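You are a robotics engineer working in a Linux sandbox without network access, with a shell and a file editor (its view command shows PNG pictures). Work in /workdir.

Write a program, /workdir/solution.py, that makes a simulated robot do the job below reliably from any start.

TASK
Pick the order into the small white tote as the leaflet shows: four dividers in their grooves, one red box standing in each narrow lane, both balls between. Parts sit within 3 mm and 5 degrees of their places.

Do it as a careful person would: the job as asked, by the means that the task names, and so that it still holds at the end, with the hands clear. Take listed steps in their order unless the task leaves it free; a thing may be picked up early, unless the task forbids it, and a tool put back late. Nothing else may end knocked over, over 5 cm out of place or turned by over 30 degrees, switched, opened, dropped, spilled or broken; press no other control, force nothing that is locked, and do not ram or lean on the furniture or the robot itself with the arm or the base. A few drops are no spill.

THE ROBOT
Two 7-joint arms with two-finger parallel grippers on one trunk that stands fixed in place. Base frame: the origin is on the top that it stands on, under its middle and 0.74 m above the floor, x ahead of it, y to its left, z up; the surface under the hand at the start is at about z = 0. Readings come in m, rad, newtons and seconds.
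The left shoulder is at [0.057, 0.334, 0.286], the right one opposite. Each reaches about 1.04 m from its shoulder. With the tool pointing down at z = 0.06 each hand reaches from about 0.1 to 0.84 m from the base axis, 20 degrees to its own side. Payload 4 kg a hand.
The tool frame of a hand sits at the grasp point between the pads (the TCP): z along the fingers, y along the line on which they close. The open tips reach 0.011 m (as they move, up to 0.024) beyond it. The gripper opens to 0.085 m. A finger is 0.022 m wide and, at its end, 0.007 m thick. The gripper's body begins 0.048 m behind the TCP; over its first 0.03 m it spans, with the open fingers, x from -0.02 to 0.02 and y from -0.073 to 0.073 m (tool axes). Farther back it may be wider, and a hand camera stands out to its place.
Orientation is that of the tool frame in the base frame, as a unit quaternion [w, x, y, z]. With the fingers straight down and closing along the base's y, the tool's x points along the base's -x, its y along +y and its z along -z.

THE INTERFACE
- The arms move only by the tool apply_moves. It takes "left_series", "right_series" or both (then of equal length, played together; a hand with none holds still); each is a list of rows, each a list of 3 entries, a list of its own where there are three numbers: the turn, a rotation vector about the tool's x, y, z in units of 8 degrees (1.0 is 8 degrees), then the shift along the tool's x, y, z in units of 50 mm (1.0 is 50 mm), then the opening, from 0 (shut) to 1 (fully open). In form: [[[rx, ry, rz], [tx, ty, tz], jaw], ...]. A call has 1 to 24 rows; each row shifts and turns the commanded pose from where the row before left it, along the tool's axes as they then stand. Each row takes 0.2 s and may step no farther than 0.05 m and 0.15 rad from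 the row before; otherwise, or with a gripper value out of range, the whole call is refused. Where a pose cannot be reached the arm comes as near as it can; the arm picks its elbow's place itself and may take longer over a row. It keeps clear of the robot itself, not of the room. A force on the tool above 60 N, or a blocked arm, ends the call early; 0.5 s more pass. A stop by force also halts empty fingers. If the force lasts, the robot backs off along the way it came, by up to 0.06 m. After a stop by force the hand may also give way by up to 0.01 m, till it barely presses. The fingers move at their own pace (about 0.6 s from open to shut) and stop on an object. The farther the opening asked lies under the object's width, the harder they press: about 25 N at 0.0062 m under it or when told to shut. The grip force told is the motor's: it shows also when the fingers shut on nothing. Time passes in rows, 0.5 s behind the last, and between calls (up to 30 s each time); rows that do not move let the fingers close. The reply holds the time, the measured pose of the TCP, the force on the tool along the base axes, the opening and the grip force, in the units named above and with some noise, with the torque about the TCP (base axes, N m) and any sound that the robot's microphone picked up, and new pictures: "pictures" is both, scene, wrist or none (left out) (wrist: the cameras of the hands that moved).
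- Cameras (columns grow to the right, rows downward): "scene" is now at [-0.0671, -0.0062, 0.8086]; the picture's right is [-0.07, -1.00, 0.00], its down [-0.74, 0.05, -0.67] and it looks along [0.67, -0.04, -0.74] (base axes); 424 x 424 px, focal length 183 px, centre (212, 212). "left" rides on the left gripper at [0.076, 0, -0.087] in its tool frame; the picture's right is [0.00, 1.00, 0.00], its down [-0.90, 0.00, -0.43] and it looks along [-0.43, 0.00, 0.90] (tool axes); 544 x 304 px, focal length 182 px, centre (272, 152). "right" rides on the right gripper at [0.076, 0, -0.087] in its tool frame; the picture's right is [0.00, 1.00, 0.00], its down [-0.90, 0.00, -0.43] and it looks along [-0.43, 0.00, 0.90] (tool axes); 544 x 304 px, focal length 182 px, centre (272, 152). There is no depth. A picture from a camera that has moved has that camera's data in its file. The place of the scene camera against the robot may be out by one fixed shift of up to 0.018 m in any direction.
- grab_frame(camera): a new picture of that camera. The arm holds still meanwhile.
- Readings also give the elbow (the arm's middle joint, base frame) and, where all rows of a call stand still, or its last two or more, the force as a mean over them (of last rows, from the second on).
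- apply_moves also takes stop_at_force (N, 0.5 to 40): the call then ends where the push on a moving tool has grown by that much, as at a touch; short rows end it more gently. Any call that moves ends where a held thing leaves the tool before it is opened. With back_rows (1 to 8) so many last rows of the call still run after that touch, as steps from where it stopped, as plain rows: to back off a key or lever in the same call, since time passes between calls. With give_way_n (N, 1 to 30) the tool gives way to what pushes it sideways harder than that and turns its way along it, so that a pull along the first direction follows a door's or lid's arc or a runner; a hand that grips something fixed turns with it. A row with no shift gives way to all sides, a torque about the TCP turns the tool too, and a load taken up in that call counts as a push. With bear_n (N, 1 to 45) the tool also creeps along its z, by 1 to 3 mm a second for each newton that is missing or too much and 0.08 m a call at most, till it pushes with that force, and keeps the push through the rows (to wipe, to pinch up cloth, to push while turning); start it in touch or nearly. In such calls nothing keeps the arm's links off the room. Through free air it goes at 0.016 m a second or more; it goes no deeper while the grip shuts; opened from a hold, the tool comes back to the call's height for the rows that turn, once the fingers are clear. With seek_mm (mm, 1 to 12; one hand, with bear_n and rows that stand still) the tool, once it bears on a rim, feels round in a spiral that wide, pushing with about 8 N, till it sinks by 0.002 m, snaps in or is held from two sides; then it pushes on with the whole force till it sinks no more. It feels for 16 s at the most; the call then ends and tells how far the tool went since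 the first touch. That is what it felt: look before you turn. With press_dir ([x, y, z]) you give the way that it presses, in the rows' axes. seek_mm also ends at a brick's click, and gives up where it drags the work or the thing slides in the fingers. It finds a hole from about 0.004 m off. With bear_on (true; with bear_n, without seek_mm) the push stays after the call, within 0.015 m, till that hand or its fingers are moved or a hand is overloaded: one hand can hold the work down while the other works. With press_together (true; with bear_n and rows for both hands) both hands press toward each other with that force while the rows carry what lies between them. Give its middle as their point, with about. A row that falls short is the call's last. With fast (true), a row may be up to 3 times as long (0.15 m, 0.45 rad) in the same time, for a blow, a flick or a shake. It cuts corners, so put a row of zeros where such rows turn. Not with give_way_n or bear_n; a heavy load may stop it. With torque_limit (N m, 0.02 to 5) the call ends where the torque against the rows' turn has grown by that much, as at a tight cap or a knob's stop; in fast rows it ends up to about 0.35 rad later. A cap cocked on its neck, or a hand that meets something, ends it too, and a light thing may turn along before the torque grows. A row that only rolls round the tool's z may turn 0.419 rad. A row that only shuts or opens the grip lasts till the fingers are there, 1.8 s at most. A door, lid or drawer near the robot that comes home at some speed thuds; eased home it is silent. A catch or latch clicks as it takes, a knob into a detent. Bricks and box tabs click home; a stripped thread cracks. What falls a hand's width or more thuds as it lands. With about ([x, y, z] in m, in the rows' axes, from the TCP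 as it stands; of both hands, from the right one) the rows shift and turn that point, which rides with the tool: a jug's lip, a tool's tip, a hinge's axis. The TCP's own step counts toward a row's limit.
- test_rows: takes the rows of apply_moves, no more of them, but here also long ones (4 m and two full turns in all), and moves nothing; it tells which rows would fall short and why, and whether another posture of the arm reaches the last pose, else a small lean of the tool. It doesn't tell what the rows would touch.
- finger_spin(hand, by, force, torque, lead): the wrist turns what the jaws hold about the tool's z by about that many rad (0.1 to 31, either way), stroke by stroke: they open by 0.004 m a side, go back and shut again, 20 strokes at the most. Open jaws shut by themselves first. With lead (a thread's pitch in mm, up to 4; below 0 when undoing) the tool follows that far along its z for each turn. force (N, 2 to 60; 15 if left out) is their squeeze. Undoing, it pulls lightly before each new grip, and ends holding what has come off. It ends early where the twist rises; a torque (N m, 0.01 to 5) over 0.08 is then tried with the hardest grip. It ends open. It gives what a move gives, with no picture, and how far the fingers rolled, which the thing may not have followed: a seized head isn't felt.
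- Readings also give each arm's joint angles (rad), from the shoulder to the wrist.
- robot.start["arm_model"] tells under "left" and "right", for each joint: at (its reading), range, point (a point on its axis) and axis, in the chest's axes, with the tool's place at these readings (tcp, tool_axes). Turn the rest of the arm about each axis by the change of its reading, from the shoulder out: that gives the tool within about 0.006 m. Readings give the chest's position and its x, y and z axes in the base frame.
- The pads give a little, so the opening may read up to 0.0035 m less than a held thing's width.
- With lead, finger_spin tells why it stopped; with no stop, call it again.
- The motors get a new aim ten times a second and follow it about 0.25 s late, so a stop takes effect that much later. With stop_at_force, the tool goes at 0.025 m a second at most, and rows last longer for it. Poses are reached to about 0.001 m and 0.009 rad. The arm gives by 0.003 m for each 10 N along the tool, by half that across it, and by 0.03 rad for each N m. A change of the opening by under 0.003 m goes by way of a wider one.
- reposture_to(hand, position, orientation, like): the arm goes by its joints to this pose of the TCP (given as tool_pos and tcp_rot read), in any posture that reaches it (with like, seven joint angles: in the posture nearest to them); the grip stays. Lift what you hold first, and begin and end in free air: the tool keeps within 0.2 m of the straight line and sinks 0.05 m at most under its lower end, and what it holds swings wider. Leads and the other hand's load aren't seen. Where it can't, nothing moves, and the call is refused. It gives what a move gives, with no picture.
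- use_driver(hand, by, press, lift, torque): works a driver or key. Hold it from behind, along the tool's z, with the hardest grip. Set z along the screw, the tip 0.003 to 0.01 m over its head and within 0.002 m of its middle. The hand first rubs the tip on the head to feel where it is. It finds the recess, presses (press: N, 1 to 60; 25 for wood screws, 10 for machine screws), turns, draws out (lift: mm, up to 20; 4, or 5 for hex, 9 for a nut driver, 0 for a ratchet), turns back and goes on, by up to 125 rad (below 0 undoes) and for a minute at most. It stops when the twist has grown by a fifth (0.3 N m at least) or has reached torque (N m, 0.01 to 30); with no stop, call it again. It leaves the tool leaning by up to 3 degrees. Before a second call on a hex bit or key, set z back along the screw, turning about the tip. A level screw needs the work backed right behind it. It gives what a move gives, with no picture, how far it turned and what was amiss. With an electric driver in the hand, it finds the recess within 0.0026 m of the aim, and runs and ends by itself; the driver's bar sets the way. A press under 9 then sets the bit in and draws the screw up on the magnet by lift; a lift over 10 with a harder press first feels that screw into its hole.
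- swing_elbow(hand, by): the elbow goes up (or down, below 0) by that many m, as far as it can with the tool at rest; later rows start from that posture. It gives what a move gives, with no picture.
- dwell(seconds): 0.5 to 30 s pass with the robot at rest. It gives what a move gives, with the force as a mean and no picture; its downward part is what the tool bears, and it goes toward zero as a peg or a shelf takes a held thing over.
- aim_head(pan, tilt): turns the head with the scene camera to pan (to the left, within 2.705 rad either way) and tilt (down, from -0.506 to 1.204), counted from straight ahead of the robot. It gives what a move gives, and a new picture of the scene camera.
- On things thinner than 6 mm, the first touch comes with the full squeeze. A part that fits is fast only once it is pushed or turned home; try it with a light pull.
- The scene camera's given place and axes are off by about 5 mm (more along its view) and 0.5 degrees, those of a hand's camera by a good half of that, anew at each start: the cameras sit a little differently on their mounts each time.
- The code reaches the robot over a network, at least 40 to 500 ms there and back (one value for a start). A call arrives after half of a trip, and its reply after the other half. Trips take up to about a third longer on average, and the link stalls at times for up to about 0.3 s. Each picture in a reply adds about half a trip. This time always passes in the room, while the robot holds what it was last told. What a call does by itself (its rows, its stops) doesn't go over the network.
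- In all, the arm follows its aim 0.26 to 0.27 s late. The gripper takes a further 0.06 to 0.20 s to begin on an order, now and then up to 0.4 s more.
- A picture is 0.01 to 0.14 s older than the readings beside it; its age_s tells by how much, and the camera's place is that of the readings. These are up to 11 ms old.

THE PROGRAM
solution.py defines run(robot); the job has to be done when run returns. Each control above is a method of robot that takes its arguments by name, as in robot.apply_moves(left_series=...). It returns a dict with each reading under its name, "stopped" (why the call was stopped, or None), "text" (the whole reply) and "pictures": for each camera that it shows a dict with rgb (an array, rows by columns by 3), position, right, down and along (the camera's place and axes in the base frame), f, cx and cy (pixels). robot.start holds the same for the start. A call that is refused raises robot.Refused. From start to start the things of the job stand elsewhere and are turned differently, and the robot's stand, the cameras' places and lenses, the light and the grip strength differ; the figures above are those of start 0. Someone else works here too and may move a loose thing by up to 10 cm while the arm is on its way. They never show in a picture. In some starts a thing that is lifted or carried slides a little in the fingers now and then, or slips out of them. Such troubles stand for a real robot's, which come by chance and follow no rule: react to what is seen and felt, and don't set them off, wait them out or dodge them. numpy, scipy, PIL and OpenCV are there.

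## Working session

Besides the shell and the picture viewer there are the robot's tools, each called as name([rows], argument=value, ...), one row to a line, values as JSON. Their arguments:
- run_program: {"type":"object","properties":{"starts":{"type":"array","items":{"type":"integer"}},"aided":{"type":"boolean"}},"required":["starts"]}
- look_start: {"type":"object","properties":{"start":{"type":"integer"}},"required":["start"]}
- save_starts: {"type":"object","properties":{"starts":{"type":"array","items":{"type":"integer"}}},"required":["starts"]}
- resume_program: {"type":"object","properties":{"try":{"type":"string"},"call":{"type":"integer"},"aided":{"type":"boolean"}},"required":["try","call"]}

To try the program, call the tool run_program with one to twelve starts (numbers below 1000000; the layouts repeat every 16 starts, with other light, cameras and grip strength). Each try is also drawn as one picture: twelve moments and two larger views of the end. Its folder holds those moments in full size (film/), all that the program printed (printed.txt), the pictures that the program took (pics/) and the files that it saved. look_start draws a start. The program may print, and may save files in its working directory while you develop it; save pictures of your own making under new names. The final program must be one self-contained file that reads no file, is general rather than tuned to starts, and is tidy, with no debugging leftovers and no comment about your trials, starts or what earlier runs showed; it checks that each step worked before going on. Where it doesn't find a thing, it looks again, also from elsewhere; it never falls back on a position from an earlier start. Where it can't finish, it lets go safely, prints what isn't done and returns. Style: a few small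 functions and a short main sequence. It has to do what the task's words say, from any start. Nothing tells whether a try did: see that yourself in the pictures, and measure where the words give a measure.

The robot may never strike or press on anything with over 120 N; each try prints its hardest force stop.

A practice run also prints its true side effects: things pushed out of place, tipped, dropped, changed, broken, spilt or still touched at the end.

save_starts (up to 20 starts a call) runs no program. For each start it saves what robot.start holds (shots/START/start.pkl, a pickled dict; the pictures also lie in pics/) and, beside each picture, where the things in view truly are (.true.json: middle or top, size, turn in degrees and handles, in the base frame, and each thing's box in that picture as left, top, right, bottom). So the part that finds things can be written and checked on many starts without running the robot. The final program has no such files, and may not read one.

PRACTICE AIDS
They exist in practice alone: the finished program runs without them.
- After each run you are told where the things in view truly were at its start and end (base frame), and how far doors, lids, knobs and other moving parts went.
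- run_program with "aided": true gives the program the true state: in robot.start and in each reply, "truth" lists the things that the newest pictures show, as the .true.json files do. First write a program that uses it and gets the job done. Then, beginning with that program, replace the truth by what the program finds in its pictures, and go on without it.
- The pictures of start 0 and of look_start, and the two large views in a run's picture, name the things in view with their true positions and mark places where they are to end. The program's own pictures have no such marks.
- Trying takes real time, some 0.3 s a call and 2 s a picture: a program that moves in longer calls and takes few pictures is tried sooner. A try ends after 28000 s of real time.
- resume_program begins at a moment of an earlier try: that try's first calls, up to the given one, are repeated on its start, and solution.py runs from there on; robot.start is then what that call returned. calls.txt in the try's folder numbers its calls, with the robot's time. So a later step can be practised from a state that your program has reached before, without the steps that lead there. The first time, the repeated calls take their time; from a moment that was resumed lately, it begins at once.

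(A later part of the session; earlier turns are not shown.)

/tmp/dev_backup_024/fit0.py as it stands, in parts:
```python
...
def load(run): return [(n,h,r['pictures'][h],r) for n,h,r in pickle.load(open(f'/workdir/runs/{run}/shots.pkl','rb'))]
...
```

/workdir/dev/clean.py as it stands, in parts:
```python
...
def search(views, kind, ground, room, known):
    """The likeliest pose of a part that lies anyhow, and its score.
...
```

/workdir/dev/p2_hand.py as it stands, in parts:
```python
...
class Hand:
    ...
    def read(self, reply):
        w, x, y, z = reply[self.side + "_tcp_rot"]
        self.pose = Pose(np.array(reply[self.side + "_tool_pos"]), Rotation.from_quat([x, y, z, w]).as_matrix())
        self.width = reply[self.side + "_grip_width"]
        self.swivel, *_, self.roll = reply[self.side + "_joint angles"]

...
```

run_program(starts=[74,75,76,77,78,79,80,81,82,83,84,85], aided=true)

```text
start 74: the program ran to its end; ended at 760 s after 451 calls; force stops 0; side effects: none; picture: runs/028_start74/film.png
truly, at the start (base frame, m): short divider middle [0.44, 0.309, 0.036], turned 90.0 degrees; short divider middle [0.44, 0.351, 0.036], turned 90.0 degrees; short divider middle [0.44, 0.399, 0.036], turned 90.0 degrees; short divider middle [0.44, 0.441, 0.036], turned 90.0 degrees; small red box middle [0.475, -0.273, 0.05], turned 180.0 degrees; small red box middle [0.475, -0.218, 0.05], turned 180.0 degrees; small red box middle [0.475, -0.163, 0.05], turned 180.0 degrees; small red box middle [0.475, -0.108, 0.05], turned 180.0 degrees; toy football middle [0.595, 0.32, 0.029], turned 100.0 degrees; toy ball middle [0.595, 0.41, 0.029], turned 100.0 degrees; small order tote middle [0.475, 0.1, 0.038], turned 90.0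 degrees; leaflet middle [0.197, -0.012, 0.133], turned 102.0 degrees
truly, at the end (base frame, m): short divider middle [0.475, 0.169, 0.036], turned 90.0 degrees; short divider middle [0.474, 0.029, 0.036], turned 90.0 degrees; short divider middle [0.476, 0.134, 0.036], turned 90.0 degrees; short divider middle [0.475, 0.064, 0.036], turned 90.0 degrees; small red box middle [0.475, 0.011, 0.05], turned 180.0 degrees; small red box middle [0.474, 0.046, 0.05], turned 180.0 degrees; small red box middle [0.475, 0.153, 0.05], turned -180.0 degrees; small red box middle [0.475, 0.187, 0.05], turned 180.0 degrees; toy football middle [0.506, 0.099, 0.03], turned 100.0 degrees; toy ball middle [0.447, 0.1, 0.03], turned 105.0 degrees
 752.4 EV D D tool SLIP(put) D D R off[0, -2, 0] nudge R R R F P R R R R F off[-2, -1, 0] roll P elbow 0.53
 756.9 END d0 d1 d1 d0 r1 r1 r2 r1 f2 p1

start 75: the program ran to its end; ended at 764 s after 404 calls; force stops 0; side effects: none; picture: runs/028_start75/film.png
truly, at the start (base frame, m): short divider middle [0.44, 0.209, 0.036], turned 90.0 degrees; short divider middle [0.44, 0.251, 0.036], turned 90.0 degrees; short divider middle [0.44, 0.299, 0.036], turned 90.0 degrees; short divider middle [0.44, 0.341, 0.036], turned 90.0 degrees; small red box middle [0.475, -0.372, 0.05], turned -180.0 degrees; small red box middle [0.475, -0.317, 0.05], turned -180.0 degrees; small red box middle [0.475, -0.262, 0.05], turned -180.0 degrees; small red box middle [0.475, -0.207, 0.05], turned -180.0 degrees; toy football middle [0.595, 0.22, 0.029], turned 100.0 degrees; toy ball middle [0.595, 0.31, 0.029], turned 100.0 degrees; small order tote middle [0.475, 0.0, 0.038], turned 90.0 degrees; leaflet middle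 [0.212, 0.048, 0.133], turned 85.0 degrees
truly, at the end (base frame, m): short divider middle [0.477, 0.069, 0.036], turned 90.0 degrees; short divider middle [0.475, -0.071, 0.036], turned 90.0 degrees; short divider middle [0.476, 0.034, 0.036], turned 90.0 degrees; short divider middle [0.477, -0.035, 0.036], turned 90.0 degrees; small red box middle [0.476, -0.088, 0.05], turned -180.0 degrees; small red box middle [0.475, -0.052, 0.05], turned -180.0 degrees; small red box middle [0.476, 0.053, 0.05], turned 180.0 degrees; small red box middle [0.476, 0.087, 0.05], turned -180.0 degrees; toy football middle [0.506, -0.001, 0.03], turned 100.0 degrees; toy ball middle [0.448, -0.001, 0.03], turned 100.0 degrees
 754.8 EV D D D D R R R R F P R R R R F P elbow 0.56
 760.0 END d1 d1 d0 d1 r1 r2 r2 r1 f1 p1

start 76: the program ran to its end; ended at 866 s after 532 calls; force stops 0; side effects: none; picture: runs/028_start76/film.png
truly, at the start (base frame, m): short divider middle [0.44, 0.209, 0.036], turned 90.0 degrees; short divider middle [0.44, 0.251, 0.036], turned 90.0 degrees; short divider middle [0.44, 0.299, 0.036], turned 90.0 degrees; short divider middle [0.44, 0.341, 0.036], turned 90.0 degrees; small red box middle [0.475, -0.372, 0.05], turned -180.0 degrees; small red box middle [0.475, -0.317, 0.05], turned -180.0 degrees; small red box middle [0.475, -0.262, 0.05], turned -180.0 degrees; small red box middle [0.475, -0.207, 0.05], turned -180.0 degrees; toy football middle [0.595, 0.22, 0.029], turned 100.0 degrees; toy ball middle [0.595, 0.31, 0.029], turned 100.0 degrees; small order tote middle [0.475, 0.0, 0.038], turned 90.0 degrees; leaflet middle [0.202, -0.014, 0.133], turned 79.0 degrees
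truly, at the end (base frame, m): short divider middle [0.476, 0.072, 0.036], turned 90.0 degrees; short divider middle [0.476, -0.068, 0.036], turned 90.0 degrees; short divider middle [0.476, 0.037, 0.036], turned 90.0 degrees; short divider middle [0.476, -0.033, 0.036], turned 90.0 degrees; small red box middle [0.475, -0.085, 0.05], turned 180.0 degrees; small red box middle [0.477, -0.05, 0.05], turned 180.0 degrees; small red box middle [0.477, 0.055, 0.05], turned 180.0 degrees; small red box middle [0.475, 0.091, 0.05], turned 180.0 degrees; toy football middle [0.506, 0.001, 0.03], turned 100.0 degrees; toy ball middle [0.446, 0.002, 0.03], turned 100.0 degrees
 857.2 EV D tool SLIP(put) D D tool SLIP(put) D R R R tool SLIP(put) tool SLIP(put) R F P R R R R F P elbow 0.56
 862.0 END d0 d0 d0 d0 r1 r1 r1 r2 f1 p1

start 77: the program ran to its end; ended at 851 s after 404 calls; force stops 0; side effects: none; picture: runs/028_start77/film.png
truly, at the start (base frame, m): short divider middle [0.44, 0.109, 0.036], turned 90.0 degrees; short divider middle [0.44, 0.151, 0.036], turned 90.0 degrees; short divider middle [0.44, 0.199, 0.036], turned 90.0 degrees; short divider middle [0.44, 0.241, 0.036], turned 90.0 degrees; small red box middle [0.475, -0.473, 0.05], turned 180.0 degrees; small red box middle [0.475, -0.418, 0.05], turned 180.0 degrees; small red box middle [0.475, -0.363, 0.05], turned 180.0 degrees; small red box middle [0.475, -0.308, 0.05], turned 180.0 degrees; toy football middle [0.595, 0.12, 0.029], turned 100.0 degrees; toy ball middle [0.595, 0.21, 0.029], turned 100.0 degrees; leaflet middle [0.224, 0.022, 0.133], turned 89.0 degrees; small order tote middle [0.475, -0.1, 0.038], turned 90.0 degrees
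truly, at the end (base frame, m): short divider middle [0.475, -0.062, 0.036], turned 90.0 degrees; short divider middle [0.475, -0.132, 0.036], turned 90.0 degrees; small red box middle [0.475, -0.186, 0.05], turned -180.0 degrees; small red box middle [0.476, -0.15, 0.05], turned -180.0 degrees; small red box middle [0.475, -0.046, 0.05], turned -179.0 degrees; small red box middle [0.475, -0.011, 0.05], turned -180.0 degrees; toy football middle [0.505, -0.099, 0.03], turned 98.0 degrees; toy ball middle [0.446, -0.097, 0.03], turned 100.0 degrees
 841.2 EV D D D D R R R R off[1, 3, 0] roll F P R R R R F P elbow 0.52
 846.3 END d1 d1 d1 d1 r1 r1 r1 r1 f1 p1

start 78: the program ran to its end; ended at 771 s after 405 calls; force stops 0; side effects: none; picture: runs/028_start78/film.png
truly, at the start (base frame, m): short divider middle [0.44, 0.309, 0.036], turned 90.0 degrees; short divider middle [0.44, 0.351, 0.036], turned 90.0 degrees; short divider middle [0.44, 0.399, 0.036], turned 90.0 degrees; short divider middle [0.44, 0.441, 0.036], turned 90.0 degrees; small red box middle [0.475, -0.272, 0.05], turned -180.0 degrees; small red box middle [0.475, -0.217, 0.05], turned -180.0 degrees; small red box middle [0.475, -0.162, 0.05], turned -180.0 degrees; small red box middle [0.475, -0.107, 0.05], turned -180.0 degrees; toy football middle [0.595, 0.32, 0.029], turned 100.0 degrees; toy ball middle [0.595, 0.41, 0.029], turned 100.0 degrees; small order tote middle [0.475, 0.1, 0.038], turned 90.0 degrees; leaflet middle [0.214, 0.011, 0.133], turned 85.0 degrees
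truly, at the end (base frame, m): short divider middle [0.478, 0.17, 0.036], turned 90.0 degrees; short divider middle [0.476, 0.03, 0.036], turned 90.0 degrees; short divider middle [0.477, 0.135, 0.036], turned 90.0 degrees; short divider middle [0.477, 0.065, 0.036], turned 89.0 degrees; small red box middle [0.476, 0.013, 0.05], turned 180.0 degrees; small red box middle [0.475, 0.05, 0.05], turned 180.0 degrees; small red box middle [0.475, 0.153, 0.05], turned 180.0 degrees; small red box middle [0.478, 0.187, 0.05], turned 180.0 degrees; toy football middle [0.506, 0.101, 0.03], turned 100.0 degrees; toy ball middle [0.448, 0.101, 0.03], turned 100.0 degrees
 762.8 EV D D D D R R off[3, -2, 0] nudge R R F P R R R R F P elbow 0.53
 766.8 END d1 d1 d1 d1 r1 r[-1, 2, 0] r2 r1 f2 p1

start 79: the program ran to its end; ended at 823 s after 395 calls; force stops 0; side effects: none; picture: runs/028_start79/film.png
truly, at the start (base frame, m): short divider middle [0.44, 0.109, 0.036], turned 90.0 degrees; short divider middle [0.44, 0.151, 0.036], turned 90.0 degrees; short divider middle [0.44, 0.199, 0.036], turned 90.0 degrees; short divider middle [0.44, 0.241, 0.036], turned 90.0 degrees; small red box middle [0.475, -0.472, 0.05], turned -180.0 degrees; small red box middle [0.475, -0.417, 0.05], turned -180.0 degrees; small red box middle [0.475, -0.362, 0.05], turned -180.0 degrees; small red box middle [0.475, -0.307, 0.05], turned -180.0 degrees; toy football middle [0.595, 0.12, 0.029], turned 100.0 degrees; toy ball middle [0.595, 0.21, 0.029], turned 100.0 degrees; small order tote middle [0.475, -0.1, 0.038], turned 90.0 degrees; leaflet middle [0.208, 0.03, 0.133], turned 80.0 degrees
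truly, at the end (base frame, m): short divider middle [0.476, -0.031, 0.036], turned 90.0 degrees; short divider middle [0.476, -0.065, 0.036], turned 90.0 degrees; short divider middle [0.475, -0.134, 0.036], turned 90.0 degrees; small red box middle [0.476, -0.188, 0.05], turned -180.0 degrees; small red box middle [0.476, -0.152, 0.05], turned -180.0 degrees; small red box middle [0.474, -0.047, 0.05], turned -180.0 degrees; small red box middle [0.476, -0.011, 0.05], turned -180.0 degrees; toy football middle [0.505, -0.1, 0.03], turned 100.0 degrees; toy ball middle [0.447, -0.1, 0.03], turned 100.0 degrees
 813.2 EV D D D D R R R off[2, 1, 0] nudge R F P R R R R F P elbow 0.51
 818.4 END d1 d0 d1 d1 r1 r1 r1 r2 f1 p1

start 80: the program ran to its end; ended at 952 s after 462 calls; force stops 0; side effects: none; picture: runs/028_start80/film.png
truly, at the start (base frame, m): short divider middle [0.44, 0.209, 0.036], turned 90.0 degrees; short divider middle [0.44, 0.251, 0.036], turned 90.0 degrees; short divider middle [0.44, 0.299, 0.036], turned 90.0 degrees; short divider middle [0.44, 0.341, 0.036], turned 90.0 degrees; small red box middle [0.475, -0.372, 0.05], turned -180.0 degrees; small red box middle [0.475, -0.317, 0.05], turned -180.0 degrees; small red box middle [0.475, -0.262, 0.05], turned -180.0 degrees; small red box middle [0.475, -0.207, 0.05], turned -180.0 degrees; toy football middle [0.595, 0.22, 0.029], turned 100.0 degrees; toy ball middle [0.595, 0.31, 0.029], turned 100.0 degrees; small order tote middle [0.475, 0.0, 0.038], turned 90.0 degrees; leaflet middle [0.212, -0.005, 0.133], turned 77.0 degrees
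truly, at the end (base frame, m): short divider middle [0.476, 0.068, 0.036], turned 90.0 degrees; short divider middle [0.476, -0.072, 0.036], turned 90.0 degrees; short divider middle [0.474, 0.033, 0.036], turned 90.0 degrees; short divider middle [0.475, -0.037, 0.036], turned 90.0 degrees; small red box middle [0.474, -0.091, 0.05], turned 180.0 degrees; small red box middle [0.476, -0.055, 0.05], turned 179.0 degrees; small red box middle [0.475, 0.05, 0.05], turned 180.0 degrees; small red box middle [0.476, 0.085, 0.05], turned -179.0 degrees; toy football middle [0.504, -0.002, 0.03], turned 97.0 degrees; toy ball middle [0.446, -0.001, 0.03], turned 99.0 degrees
 941.5 EV D D D D R R R tool SLIP(put) tool R off[1, 2, 0] roll F P R R R R F P elbow 0.55
 947.0 END d1 d1 d1 d0 r2 r1 r1 r1 f0 p1

start 81: the program ran to its end; ended at 740 s after 406 calls; force stops 0; side effects: none; picture: runs/028_start81/film.png
truly, at the start (base frame, m): short divider middle [0.44, 0.309, 0.036], turned 90.0 degrees; short divider middle [0.44, 0.351, 0.036], turned 90.0 degrees; short divider middle [0.44, 0.399, 0.036], turned 90.0 degrees; short divider middle [0.44, 0.441, 0.036], turned 90.0 degrees; small red box middle [0.475, -0.272, 0.05], turned -180.0 degrees; small red box middle [0.475, -0.217, 0.05], turned -180.0 degrees; small red box middle [0.475, -0.162, 0.05], turned -180.0 degrees; small red box middle [0.475, -0.107, 0.05], turned -180.0 degrees; toy football middle [0.595, 0.32, 0.029], turned 100.0 degrees; toy ball middle [0.595, 0.41, 0.029], turned 100.0 degrees; small order tote middle [0.475, 0.1, 0.038], turned 90.0 degrees; leaflet middle [0.197, -0.021, 0.133], turned 100.0 degrees
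truly, at the end (base frame, m): short divider middle [0.476, 0.168, 0.036], turned 90.0 degrees; short divider middle [0.475, 0.028, 0.036], turned 90.0 degrees; short divider middle [0.475, 0.133, 0.036], turned 90.0 degrees; short divider middle [0.475, 0.063, 0.036], turned 90.0 degrees; small red box middle [0.476, 0.011, 0.05], turned -180.0 degrees; small red box middle [0.475, 0.045, 0.05], turned 180.0 degrees; small red box middle [0.476, 0.152, 0.05], turned -180.0 degrees; small red box middle [0.476, 0.187, 0.05], turned 180.0 degrees; toy football middle [0.506, 0.098, 0.03], turned 100.0 degrees; toy ball middle [0.446, 0.098, 0.03], turned 100.0 degrees
 731.1 EV D tool SLIP(put) D D D R R R R F P R R R R F P elbow 0.53
 735.6 END d0 d1 d1 d1 r1 r1 r2 r2 f1 p1

start 82: the program ran to its end; ended at 634 s after 375 calls; force stops 0; side effects: none; picture: runs/028_start82/film.png
truly, at the start (base frame, m): short divider middle [0.39, 0.259, 0.036], turned 90.0 degrees; short divider middle [0.39, 0.301, 0.036], turned 90.0 degrees; short divider middle [0.39, 0.349, 0.036], turned 90.0 degrees; short divider middle [0.39, 0.391, 0.036], turned 90.0 degrees; small red box middle [0.425, -0.322, 0.05], turned -180.0 degrees; small red box middle [0.425, -0.267, 0.05], turned -180.0 degrees; small red box middle [0.425, -0.212, 0.05], turned -180.0 degrees; small red box middle [0.425, -0.157, 0.05], turned -180.0 degrees; toy football middle [0.545, 0.27, 0.029], turned 100.0 degrees; toy ball middle [0.545, 0.36, 0.029], turned 100.0 degrees; leaflet middle [0.2, -0.04, 0.133], turned 86.0 degrees; small order tote middle [0.425, 0.05, 0.038], turned 90.0 degrees
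truly, at the end (base frame, m): short divider middle [0.426, 0.121, 0.036], turned 90.0 degrees; short divider middle [0.425, -0.019, 0.036], turned 90.0 degrees; short divider middle [0.425, 0.086, 0.036], turned 90.0 degrees; short divider middle [0.426, 0.016, 0.036], turned 90.0 degrees; small red box middle [0.425, -0.036, 0.05], turned -180.0 degrees; small red box middle [0.426, -0.002, 0.05], turned -180.0 degrees; small red box middle [0.424, 0.103, 0.05], turned 180.0 degrees; small red box middle [0.424, 0.139, 0.05], turned 180.0 degrees; toy football middle [0.456, 0.051, 0.03], turned 100.0 degrees; toy ball middle [0.396, 0.051, 0.03], turned 100.0 degrees
 625.1 EV D D D D R R R R F P R R R R F P elbow 0.56
 629.9 END d1 d0 d0 d1 r1 r1 r1 r1 f2 p0

start 83: the program ran to its end; ended at 644 s after 383 calls; force stops 0; side effects: none; picture: runs/028_start83/film.png
truly, at the start (base frame, m): short divider middle [0.39, 0.259, 0.036], turned 90.0 degrees; short divider middle [0.39, 0.301, 0.036], turned 90.0 degrees; short divider middle [0.39, 0.349, 0.036], turned 90.0 degrees; short divider middle [0.39, 0.391, 0.036], turned 90.0 degrees; small red box middle [0.425, -0.322, 0.05], turned -180.0 degrees; small red box middle [0.425, -0.267, 0.05], turned -180.0 degrees; small red box middle [0.425, -0.212, 0.05], turned -180.0 degrees; small red box middle [0.425, -0.157, 0.05], turned -180.0 degrees; toy football middle [0.545, 0.27, 0.029], turned 100.0 degrees; toy ball middle [0.545, 0.36, 0.029], turned 100.0 degrees; small order tote middle [0.425, 0.05, 0.038], turned 90.0 degrees; leaflet middle [0.195, -0.017, 0.133], turned 81.0 degrees
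truly, at the end (base frame, m): short divider middle [0.424, 0.12, 0.036], turned 90.0 degrees; short divider middle [0.424, -0.019, 0.036], turned 90.0 degrees; short divider middle [0.425, 0.085, 0.036], turned 90.0 degrees; short divider middle [0.425, 0.015, 0.036], turned 90.0 degrees; small red box middle [0.424, -0.038, 0.05], turned 180.0 degrees; small red box middle [0.424, -0.003, 0.05], turned 180.0 degrees; small red box middle [0.425, 0.103, 0.05], turned 180.0 degrees; small red box middle [0.425, 0.137, 0.05], turned 180.0 degrees; toy football middle [0.454, 0.05, 0.03], turned 100.0 degrees; toy ball middle [0.395, 0.05, 0.03], turned 100.0 degrees
 636.8 EV D D D D R R R R F P R R R R F P elbow 0.56
 640.7 END d1 d1 d0 d0 r1 r1 r1 r1 f0 p1

start 84: the program ran to its end; ended at 704 s after 397 calls; force stops 0; side effects: none; picture: runs/028_start84/film.png
truly, at the start (base frame, m): short divider middle [0.44, 0.209, 0.036], turned 90.0 degrees; short divider middle [0.44, 0.251, 0.036], turned 90.0 degrees; short divider middle [0.44, 0.299, 0.036], turned 90.0 degrees; short divider middle [0.44, 0.341, 0.036], turned 90.0 degrees; small red box middle [0.475, -0.373, 0.05], turned 180.0 degrees; small red box middle [0.475, -0.318, 0.05], turned 180.0 degrees; small red box middle [0.475, -0.263, 0.05], turned 180.0 degrees; small red box middle [0.475, -0.208, 0.05], turned 180.0 degrees; toy football middle [0.595, 0.22, 0.029], turned 100.0 degrees; toy ball middle [0.595, 0.31, 0.029], turned 100.0 degrees; leaflet middle [0.21, -0.05, 0.133], turned 93.0 degrees; small order tote middle [0.475, 0.0, 0.038], turned 90.0 degrees
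truly, at the end (base frame, m): short divider middle [0.475, 0.068, 0.036], turned 90.0 degrees; short divider middle [0.475, 0.033, 0.036], turned 90.0 degrees; short divider middle [0.475, -0.037, 0.036], turned 90.0 degrees; small red box middle [0.475, -0.089, 0.05], turned 180.0 degrees; small red box middle [0.476, -0.053, 0.05], turned 180.0 degrees; small red box middle [0.475, 0.051, 0.05], turned 180.0 degrees; small red box middle [0.475, 0.086, 0.05], turned 180.0 degrees; toy football middle [0.505, -0.002, 0.03], turned 100.0 degrees; toy ball middle [0.446, -0.002, 0.03], turned 100.0 degrees
 696.0 EV D D D D R R R R F P R R R R F P elbow 0.55
 700.5 END d1 d1 d1 d1 r1 r1 r1 r1 f1 p1

start 85: the program ran to its end; ended at 664 s after 399 calls; force stops 0; side effects: none; picture: runs/028_start85/film.png
truly, at the start (base frame, m): short divider middle [0.44, 0.259, 0.036], turned 90.0 degrees; short divider middle [0.44, 0.301, 0.036], turned 90.0 degrees; short divider middle [0.44, 0.349, 0.036], turned 90.0 degrees; short divider middle [0.44, 0.391, 0.036], turned 90.0 degrees; small red box middle [0.475, -0.323, 0.05], turned 180.0 degrees; small red box middle [0.475, -0.268, 0.05], turned 180.0 degrees; small red box middle [0.475, -0.213, 0.05], turned 180.0 degrees; small red box middle [0.475, -0.158, 0.05], turned 180.0 degrees; toy football middle [0.595, 0.27, 0.029], turned 100.0 degrees; toy ball middle [0.595, 0.36, 0.029], turned 100.0 degrees; small order tote middle [0.475, 0.05, 0.038], turned 90.0 degrees; leaflet middle [0.204, -0.017, 0.133], turned 79.0 degrees
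truly, at the end (base frame, m): short divider middle [0.476, 0.122, 0.036], turned 89.0 degrees; short divider middle [0.474, -0.018, 0.036], turned 90.0 degrees; short divider middle [0.476, 0.087, 0.036], turned 90.0 degrees; short divider middle [0.475, 0.016, 0.036], turned 89.0 degrees; small red box middle [0.474, -0.037, 0.05], turned 180.0 degrees; small red box middle [0.475, 0.001, 0.05], turned 180.0 degrees; small red box middle [0.476, 0.105, 0.05], turned 180.0 degrees; small red box middle [0.476, 0.139, 0.05], turned 180.0 degrees; toy football middle [0.505, 0.051, 0.03], turned 100.0 degrees; toy ball middle [0.446, 0.052, 0.03], turned 100.0 degrees
 656.2 EV D D D D R R R off[0, 2, 0] nudge R F P R R R R F P elbow 0.54
 660.7 END d0 d0 d1 d1 r2 r2 r1 r1 f1 p0
```

```bash
cd /workdir/dev; cat lib.py | head -40; cat > t_end.py <<'EOF'
import pickle, glob, sys, numpy as np
np.set_printoptions(suppress=True, precision=1, linewidth=200)
T={}
for d in sorted(sum((glob.glob('/workdir/runs/%s_start*'%r) for r in sys.argv[1:]),[])):
    P=pickle.load(open(d+'/pics.pkl','rb')); tr=P[-1]['truth']
    t=[t for t in tr if 'tote' in t['name']][0]; a=np.radians((t['yaw']+60)%90-60); R=np.array([[np.cos(a),-np.sin(a)],[np.sin(a),np.cos(a)]])
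    row=[]
    for o in tr:
        q=(np.array(o['centre'][:2])-t['centre'][:2])@R*1000
        if 'box' in o['name']: k=('box',min((87.5,52.5,-52.5,-87.5),key=lambda y:abs(y-q[1]))); e=q-[0,k[1]]
        elif 'football' in o['name']: k=('foot',0); e=q-[29,0]
        elif 'ball' in o['name']: k=('pink',0); e=q-[-29,0]
        else: continue
        T.setdefault(k,[]).append(e)
    if len(T)==6 and '-v' in sys.argv: pass
print(t)
for k,v in sorted(T.items()):
    v=np.array(v); print(k,len(v),'mean',v.mean(0),'sd',v.std(0),'max',np.linalg.norm(v,axis=1).max().round(1))
EOF
python t_end.py 027 028
```

```text
import pickle, re, sys, glob, time
exec(open('/workdir/dev/p1_vision.py').read())
from sheet import sheet
np.set_printoptions(suppress=True,precision=1,linewidth=180)
class Run:
    def __init__(s,name):
        s.name=name; s.pics=pickle.load(open(f'/workdir/runs/{name}/pics.pkl','rb')); s.log=open(f'/workdir/runs/{name}/log.txt').read().split('\n')
        s.mount={'left':np.zeros(6),'right':np.zeros(6)}; s.fits=[]; last=None
        for l in s.log:
            m=re.search(r'pic (\d+) (\w+)',l)
            if m: last=int(m[1])
            m=re.match(r'\s*[\d.]+ (fit|spot) (tote|divider|red box|football|pink ball)',l)
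            if m: s.fits.append((m[1],m[2],last,l))
    def view(s,i): p=s.pics[i]; return View(p['pic'],s.mount.get(p['cam'],np.zeros(6)))
    def truth(s,i,key,near=None):
        c=[t for t in s.pics[i]['truth'] if key in t['name']]
        return c if near is None else min(c,key=lambda t:np.linalg.norm(np.subtract(t['centre'],near)[:2]))
    def calibrate(s):
        for op,k,i,l in s.fits:
            if op=='fit' and k=='tote' and l.count('[')>=3 and l.rstrip().endswith(']'):
                t=s.truth(i,'tote')[0]; tote=upright(np.array(t['centre'])*[1,1,0],(t['yaw']-90)*DEG); cam=s.pics[i]['cam']
                r,seen=fit([s.view(j) for j in range(i-3,i+1)],TOTE,tote,mount=s.mount[cam])
                yield cam,(r.position-tote.position)*1000,round(float(heading_of(r.axes)-heading_of(tote.axes))/DEG,2),round(float(seen),2),s.mount[cam]*1000
def overlay(view,kind,pose,k=5,pad=14,reach=2):
    px=view.project(outline_in(view,kind,pose)[0]); e,n,f=find_edges(view,kind,pose,reach)
    lo=np.maximum(px.min(0)-pad,0).astype(int); hi=np.minimum(px.max(0)+pad,view.rgb.shape[1::-1]).astype(int)
    im=cv2.resize((255*view.rgb[lo[1]:hi[1],lo[0]:hi[0]]).astype(np.uint8),None,fx=k,fy=k,interpolation=cv2.INTER_CUBIC)
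    for p,q,ok in zip(px,e,f):
        cv2.circle(im,tuple(((p-lo+.5)*k).astype(int).tolist()),1,(0,255,0),-1)
        if ok: cv2.circle(im,tuple(((q-lo+.5)*k).astype(int).tolist()),1,(0,0,255),-1)
    return im
def draw(view, kind, pose):
    c = view.project(pose.at(grid(*[[-.5,.5]]*3) * kind.size)); im = cv2.resize((view.rgb * 255).astype(np.uint8), None, fx=2, fy=2, interpolation=cv2.INTER_CUBIC)
    q = ((c + .5) * 2).astype(int)
    if is_ball(kind):
        m=((view.project(pose.position)+.5)*2).astype(int); cv2.circle(im,tuple(m.tolist()),int(2*view.focal*.025/view.camera.local(pose.position)[2]),(0,255,0),1)
    else:
        for a in range(8):
            for b in (1, 2, 4):
                if not a & b: cv2.line(im, tuple(q[a].tolist()), tuple(q[a | b].tolist()), (0, 255, 0), 1)
{'name': 'small order tote', 'centre': [0.475, 0.052, 0.038], 'size': [0.247, 0.166, 0.075], 'yaw': 90.0, 'tilt': 0, 'foot_top_z': [0.0, 0.075]}
('box', -87.5) 22 mean [-0.2 -0.4] sd [0.7 0.8] max 2.5
('box', -52.5) 22 mean [0.  0.3] sd [0.8 1. ] max 2.7
('box', 52.5) 22 mean [-0.1  0.4] sd [0.7 0.9] max 1.8
('box', 87.5) 22 mean [0.  0.1] sd [0.8 1. ] max 2.1
('foot', 0) 22 mean [ 0.8 -0.2] sd [0.6 0.6] max 2.0
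('pink', 0) 22 mean [ 0.1 -0.1] sd [0.8 0.8] max 2.0
```

View /workdir/runs/028_start78/film.png

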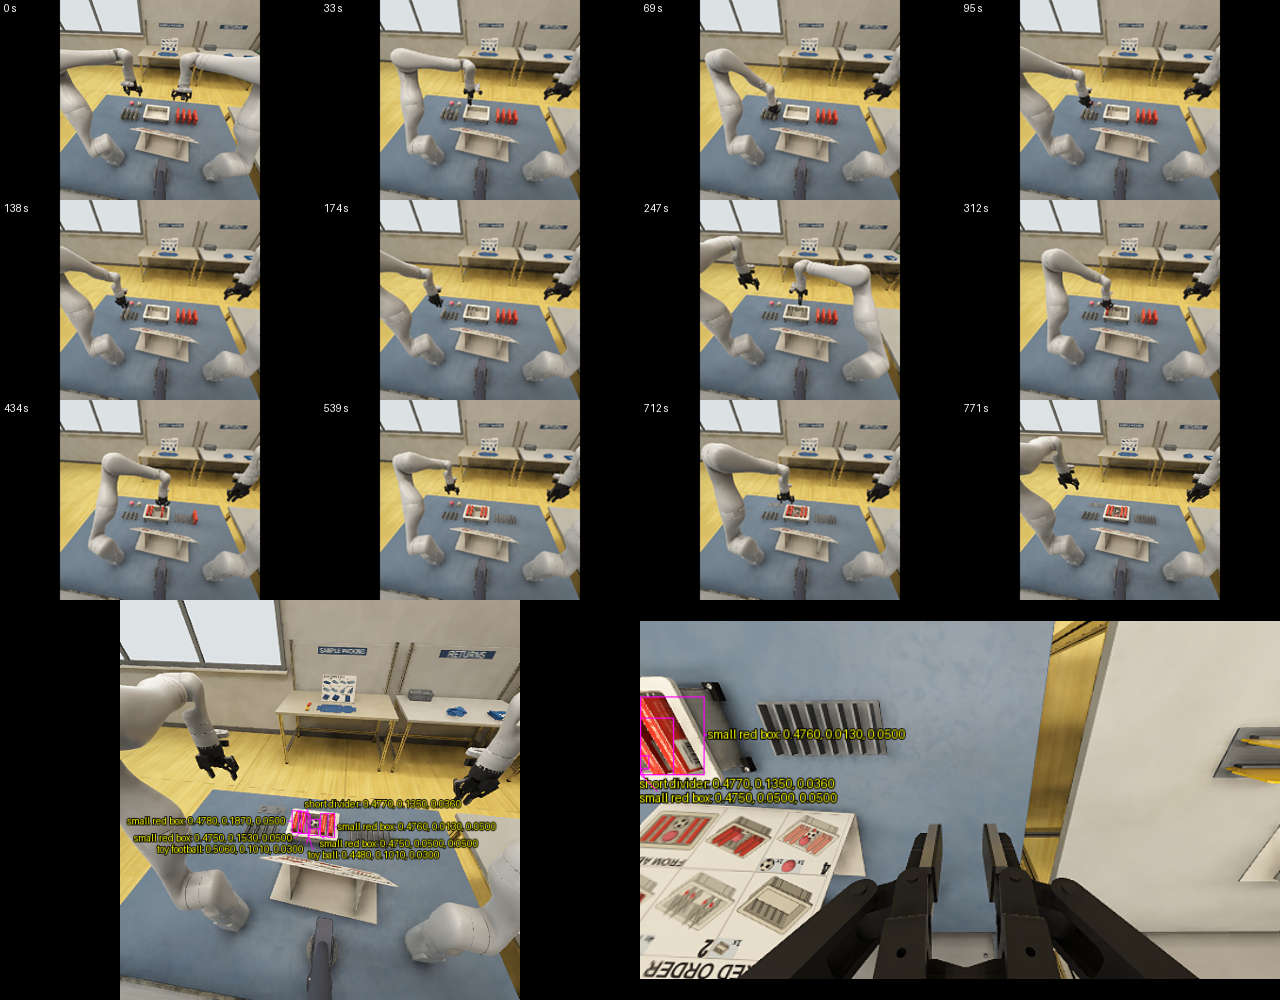

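```bash
cd /workdir/dev; cat > t_meas.py <<'EOF'
import glob, re, sys, numpy as np
np.set_printoptions(suppress=True, precision=2, linewidth=200)
E=[]
for d in sorted(sum((glob.glob('/workdir/runs/%s_start*'%r) for r in sys.argv[1:]),[])):
    L=open(d+'/log.txt').read().split('\n'); 
    for i,l in enumerate(L):
        if 'fit red box' in l and 'fit tote' in L[i-1] and 'sits' in L[i+1]:
            g=lambda s:np.array(re.search(r'err \[(.*?)\]',s)[1].split(),float)
            cam=L[i-2].split()[-1]
            E.append((d[-2:],cam,g(l)-g(L[i-1]),g(l),g(L[i-1]),float(re.search(r'seen ([\d.]+)',l)[1])))
e=np.array([x[2] for x in E]); print(len(e),'rel mean',e.mean(0),'sd',e.std(0),'max',np.abs(e).max(0))
print('box',np.array([x[3] for x in E]).mean(0),np.array([x[3] for x in E]).std(0),'tote',np.array([x[4] for x in E]).mean(0),np.array([x[4] for x in E]).std(0))
for x in sorted(E,key=lambda x:-np.linalg.norm(x[2][:2]))[:12]: print(x)
EOF
python t_meas.py 027 028; grep -n "nudge" -A22 ../runs/028_start78/log.txt | cut -c1-150 | head -50
```

```text
196 rel mean [ 0.35 -0.87 -1.41] sd [0.54 4.28 7.92] max [ 1.6 25.5 46. ]
box [ 0.42 -0.77 -1.41] [0.92 4.33 7.92] tote [0.08 0.1  0.01] [0.88 0.6  0.07]
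('72', 'left', array([ -0.3, -25.5, -46. ]), array([  0.9, -25.4, -46. ]), array([1.2, 0.1, 0. ]), 0.74)
('72', 'left', array([ -0.3, -25.2, -46. ]), array([  0.8, -25.3, -46. ]), array([ 1.1, -0.1,  0. ]), 0.56)
('72', 'left', array([ -0.1, -25. , -46. ]), array([  0.6, -25.1, -46. ]), array([ 0.7, -0.1,  0. ]), 0.59)
('72', 'left', array([  0.2, -24.9, -46. ]), array([  1.5, -24.8, -46. ]), array([1.3, 0.1, 0. ]), 0.57)
('72', 'left', array([  0.3, -24.2, -46. ]), array([  1. , -24.1, -46. ]), array([0.7, 0.1, 0. ]), 0.54)
('72', 'left', array([ -1.1, -24.1, -46. ]), array([  0.1, -23.9, -46. ]), array([1.2, 0.2, 0. ]), 0.56)
('72', 'right', array([ 1.6,  0.8, -0. ]), array([ 2.5, -0.7, -0. ]), array([ 0.9, -1.5,  0. ]), 0.9)
('69', 'left', array([ 1.5, -0.6, -0. ]), array([ 1. , -1.1, -0. ]), array([-0.5, -0.5,  0. ]), 0.9)
('69', 'right', array([ 1.4,  0.8, -0. ]), array([-0.3, -0.1, -0. ]), array([-1.7, -0.9,  0. ]), 0.88)
('74', 'left', array([ 1.6, -0.1, -0. ]), array([ 2.2,  0.3, -0. ]), array([0.6, 0.4, 0. ]), 0.91)
('81', 'left', array([ 1.3, -0.8, -0. ]), array([ 1.1, -0.8, -0. ]), array([-0.2, -0. ,  0. ]), 1.0)
('65', 'left', array([ 1.2, -0.9, -0. ]), array([ 0.9, -0.8, -0. ]), array([-0.3,  0.1,  0. ]), 0.99)
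281: 428.0 > nudge #237 left
282- 428.0 > take #237
283- 431.1    #238 l [-18.2 -52.5 208.3] err [-1.  -1.2  0.7] w 25.9 j7 -0.85 F [ 0.7 -0.3  0.7]  
284- 432.4    #239 l [  2.6 -54.8 157.8] err [-1.5 -0.3 -0.3] w 25.9 j7 -0.85 F [ 0.  -0.2  0.4]  
285- 433.5    #240 l [  2.6 -54.8 157.8] err [0.5 0.2 0.6] w 25.7 j7 -0.84 F [0.4 1.3 0.3] 5 
286- 436.3    #241 l [  2.6 -54.8 112.8] err [ 3.2 -1.4 -0.9] w 25.7 j7 -0.88 F [-0.3  0.8 -0.1] 4 
287- 437.4    #242 l [  2.6 -54.8 112.8] err [0.1 0.8 1.3] w 26.3 j7 -0.88 F [0.2 1.  0.2] 4 
288- 438.5    #243 l [  2.6 -54.8 112.8] err [ 0.4 -0.4 -0.3] w 26.3 j7 -0.88 F [-0.1 -0.7  0.7] 4 
289- 439.8    #244 l [  3.  -55.1 112.5] err [-0.2  0.1  0. ] w 19.7 j7 -0.88 F [ 0.3 -0.4  0.2]  
290- 440.9    #245 l [  0.2 -51.8 113.5] err [-0.3  0.8  0.1] w 19.7 j7 -0.87 F [-0.5 -0.4 -0.7] 4 
291- 442.0    #246 l [  0.2 -51.8 113.5] err [ 0.1 -0.2 -0.5] w 19.7 j7 -0.87 F [-1.  -0.3  0.4] 4 
292- 443.4    #247 l [  0.3 -52.  113. ] err [-0.1  0.4  0.1] w 24.3 j7 -0.87 F [-0.8 -0.5 -0.5]  
293- 444.7    #248 l [  0.2 -51.6 150. ] err [ 0.7  0.9 -0.1] w 24.3 j7 -0.84 F [0.3 0.  0.5]  
294- 446.1    #249 l [  0.9 -50.7 158. ] err [-0.9 -0.6 -0.5] w 24.3 j7 -0.84 F [-0.4 -0.2  0.6]  
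295- 447.4    #250 l [-19.  -52.5 208. ] err [-0.9 -1.  -0.8] w 24.3 j7 -0.84 F [-0.3  0.   0.3]  
296- 448.8    pic 35 left
297- 448.8 fit tote [476.7 100.8   0. ] -0.52 seen 0.68 moved [-0.  -0.1  0. ] err [ 0.7 -0.2  0. ] yaw -0.5 tilt 0
298- 448.8 fit red box [476.   49.8  50. ] -0.49 seen 0.84 moved [-0.3  1.4  0. ] err [-0.  -0.2 -0. ] yaw -0.5 tilt 90
299- 448.8 > sits #252 red box
300- 448.8 > pack #252 red box -0.0875
301- 451.0    #253 l [-19.1 -52.8 310. ] err [0.  1.7 2.8] w 24.3 j7 -0.80 F [ 0.5 -0.4  0. ]  
302- 454.3    #254 l [-29.8 349.  350. ] err [-3.1 -1.2 -3.8] w 24.3 j7 0.23 F [ 0.6 -0.2 -0.1]  
303- 456.4    #255 r [ -16.1 -373.6  208. ] err [-0.6 -0.3 -0.1] w 24.3 j7 -0.16 F [-0.2 -1.6 -0.9]  
--
480: 762.8 EV D D D D R R off[3, -2, 0] nudge R R F P R R R R F P elbow 0.53
481- 765.5    #402 l [-16.   0. 313.] err [-2.7 -3.4 -1.8] w 85.1 j7 -0.59 F [0.4 0.  0.2]  
482- 766.8    pic 65 left
483- 766.8 END d1 d1 d1 d1 r1 r[-1, 2, 0] r2 r1 f2 p1
484- 770.9    #405 l [-29.4 348.9 350. ] err [ 2.8  5.5 -1.9] w 85.1 j7 0.33 F [-0.1 -0.2  0.5]  
```

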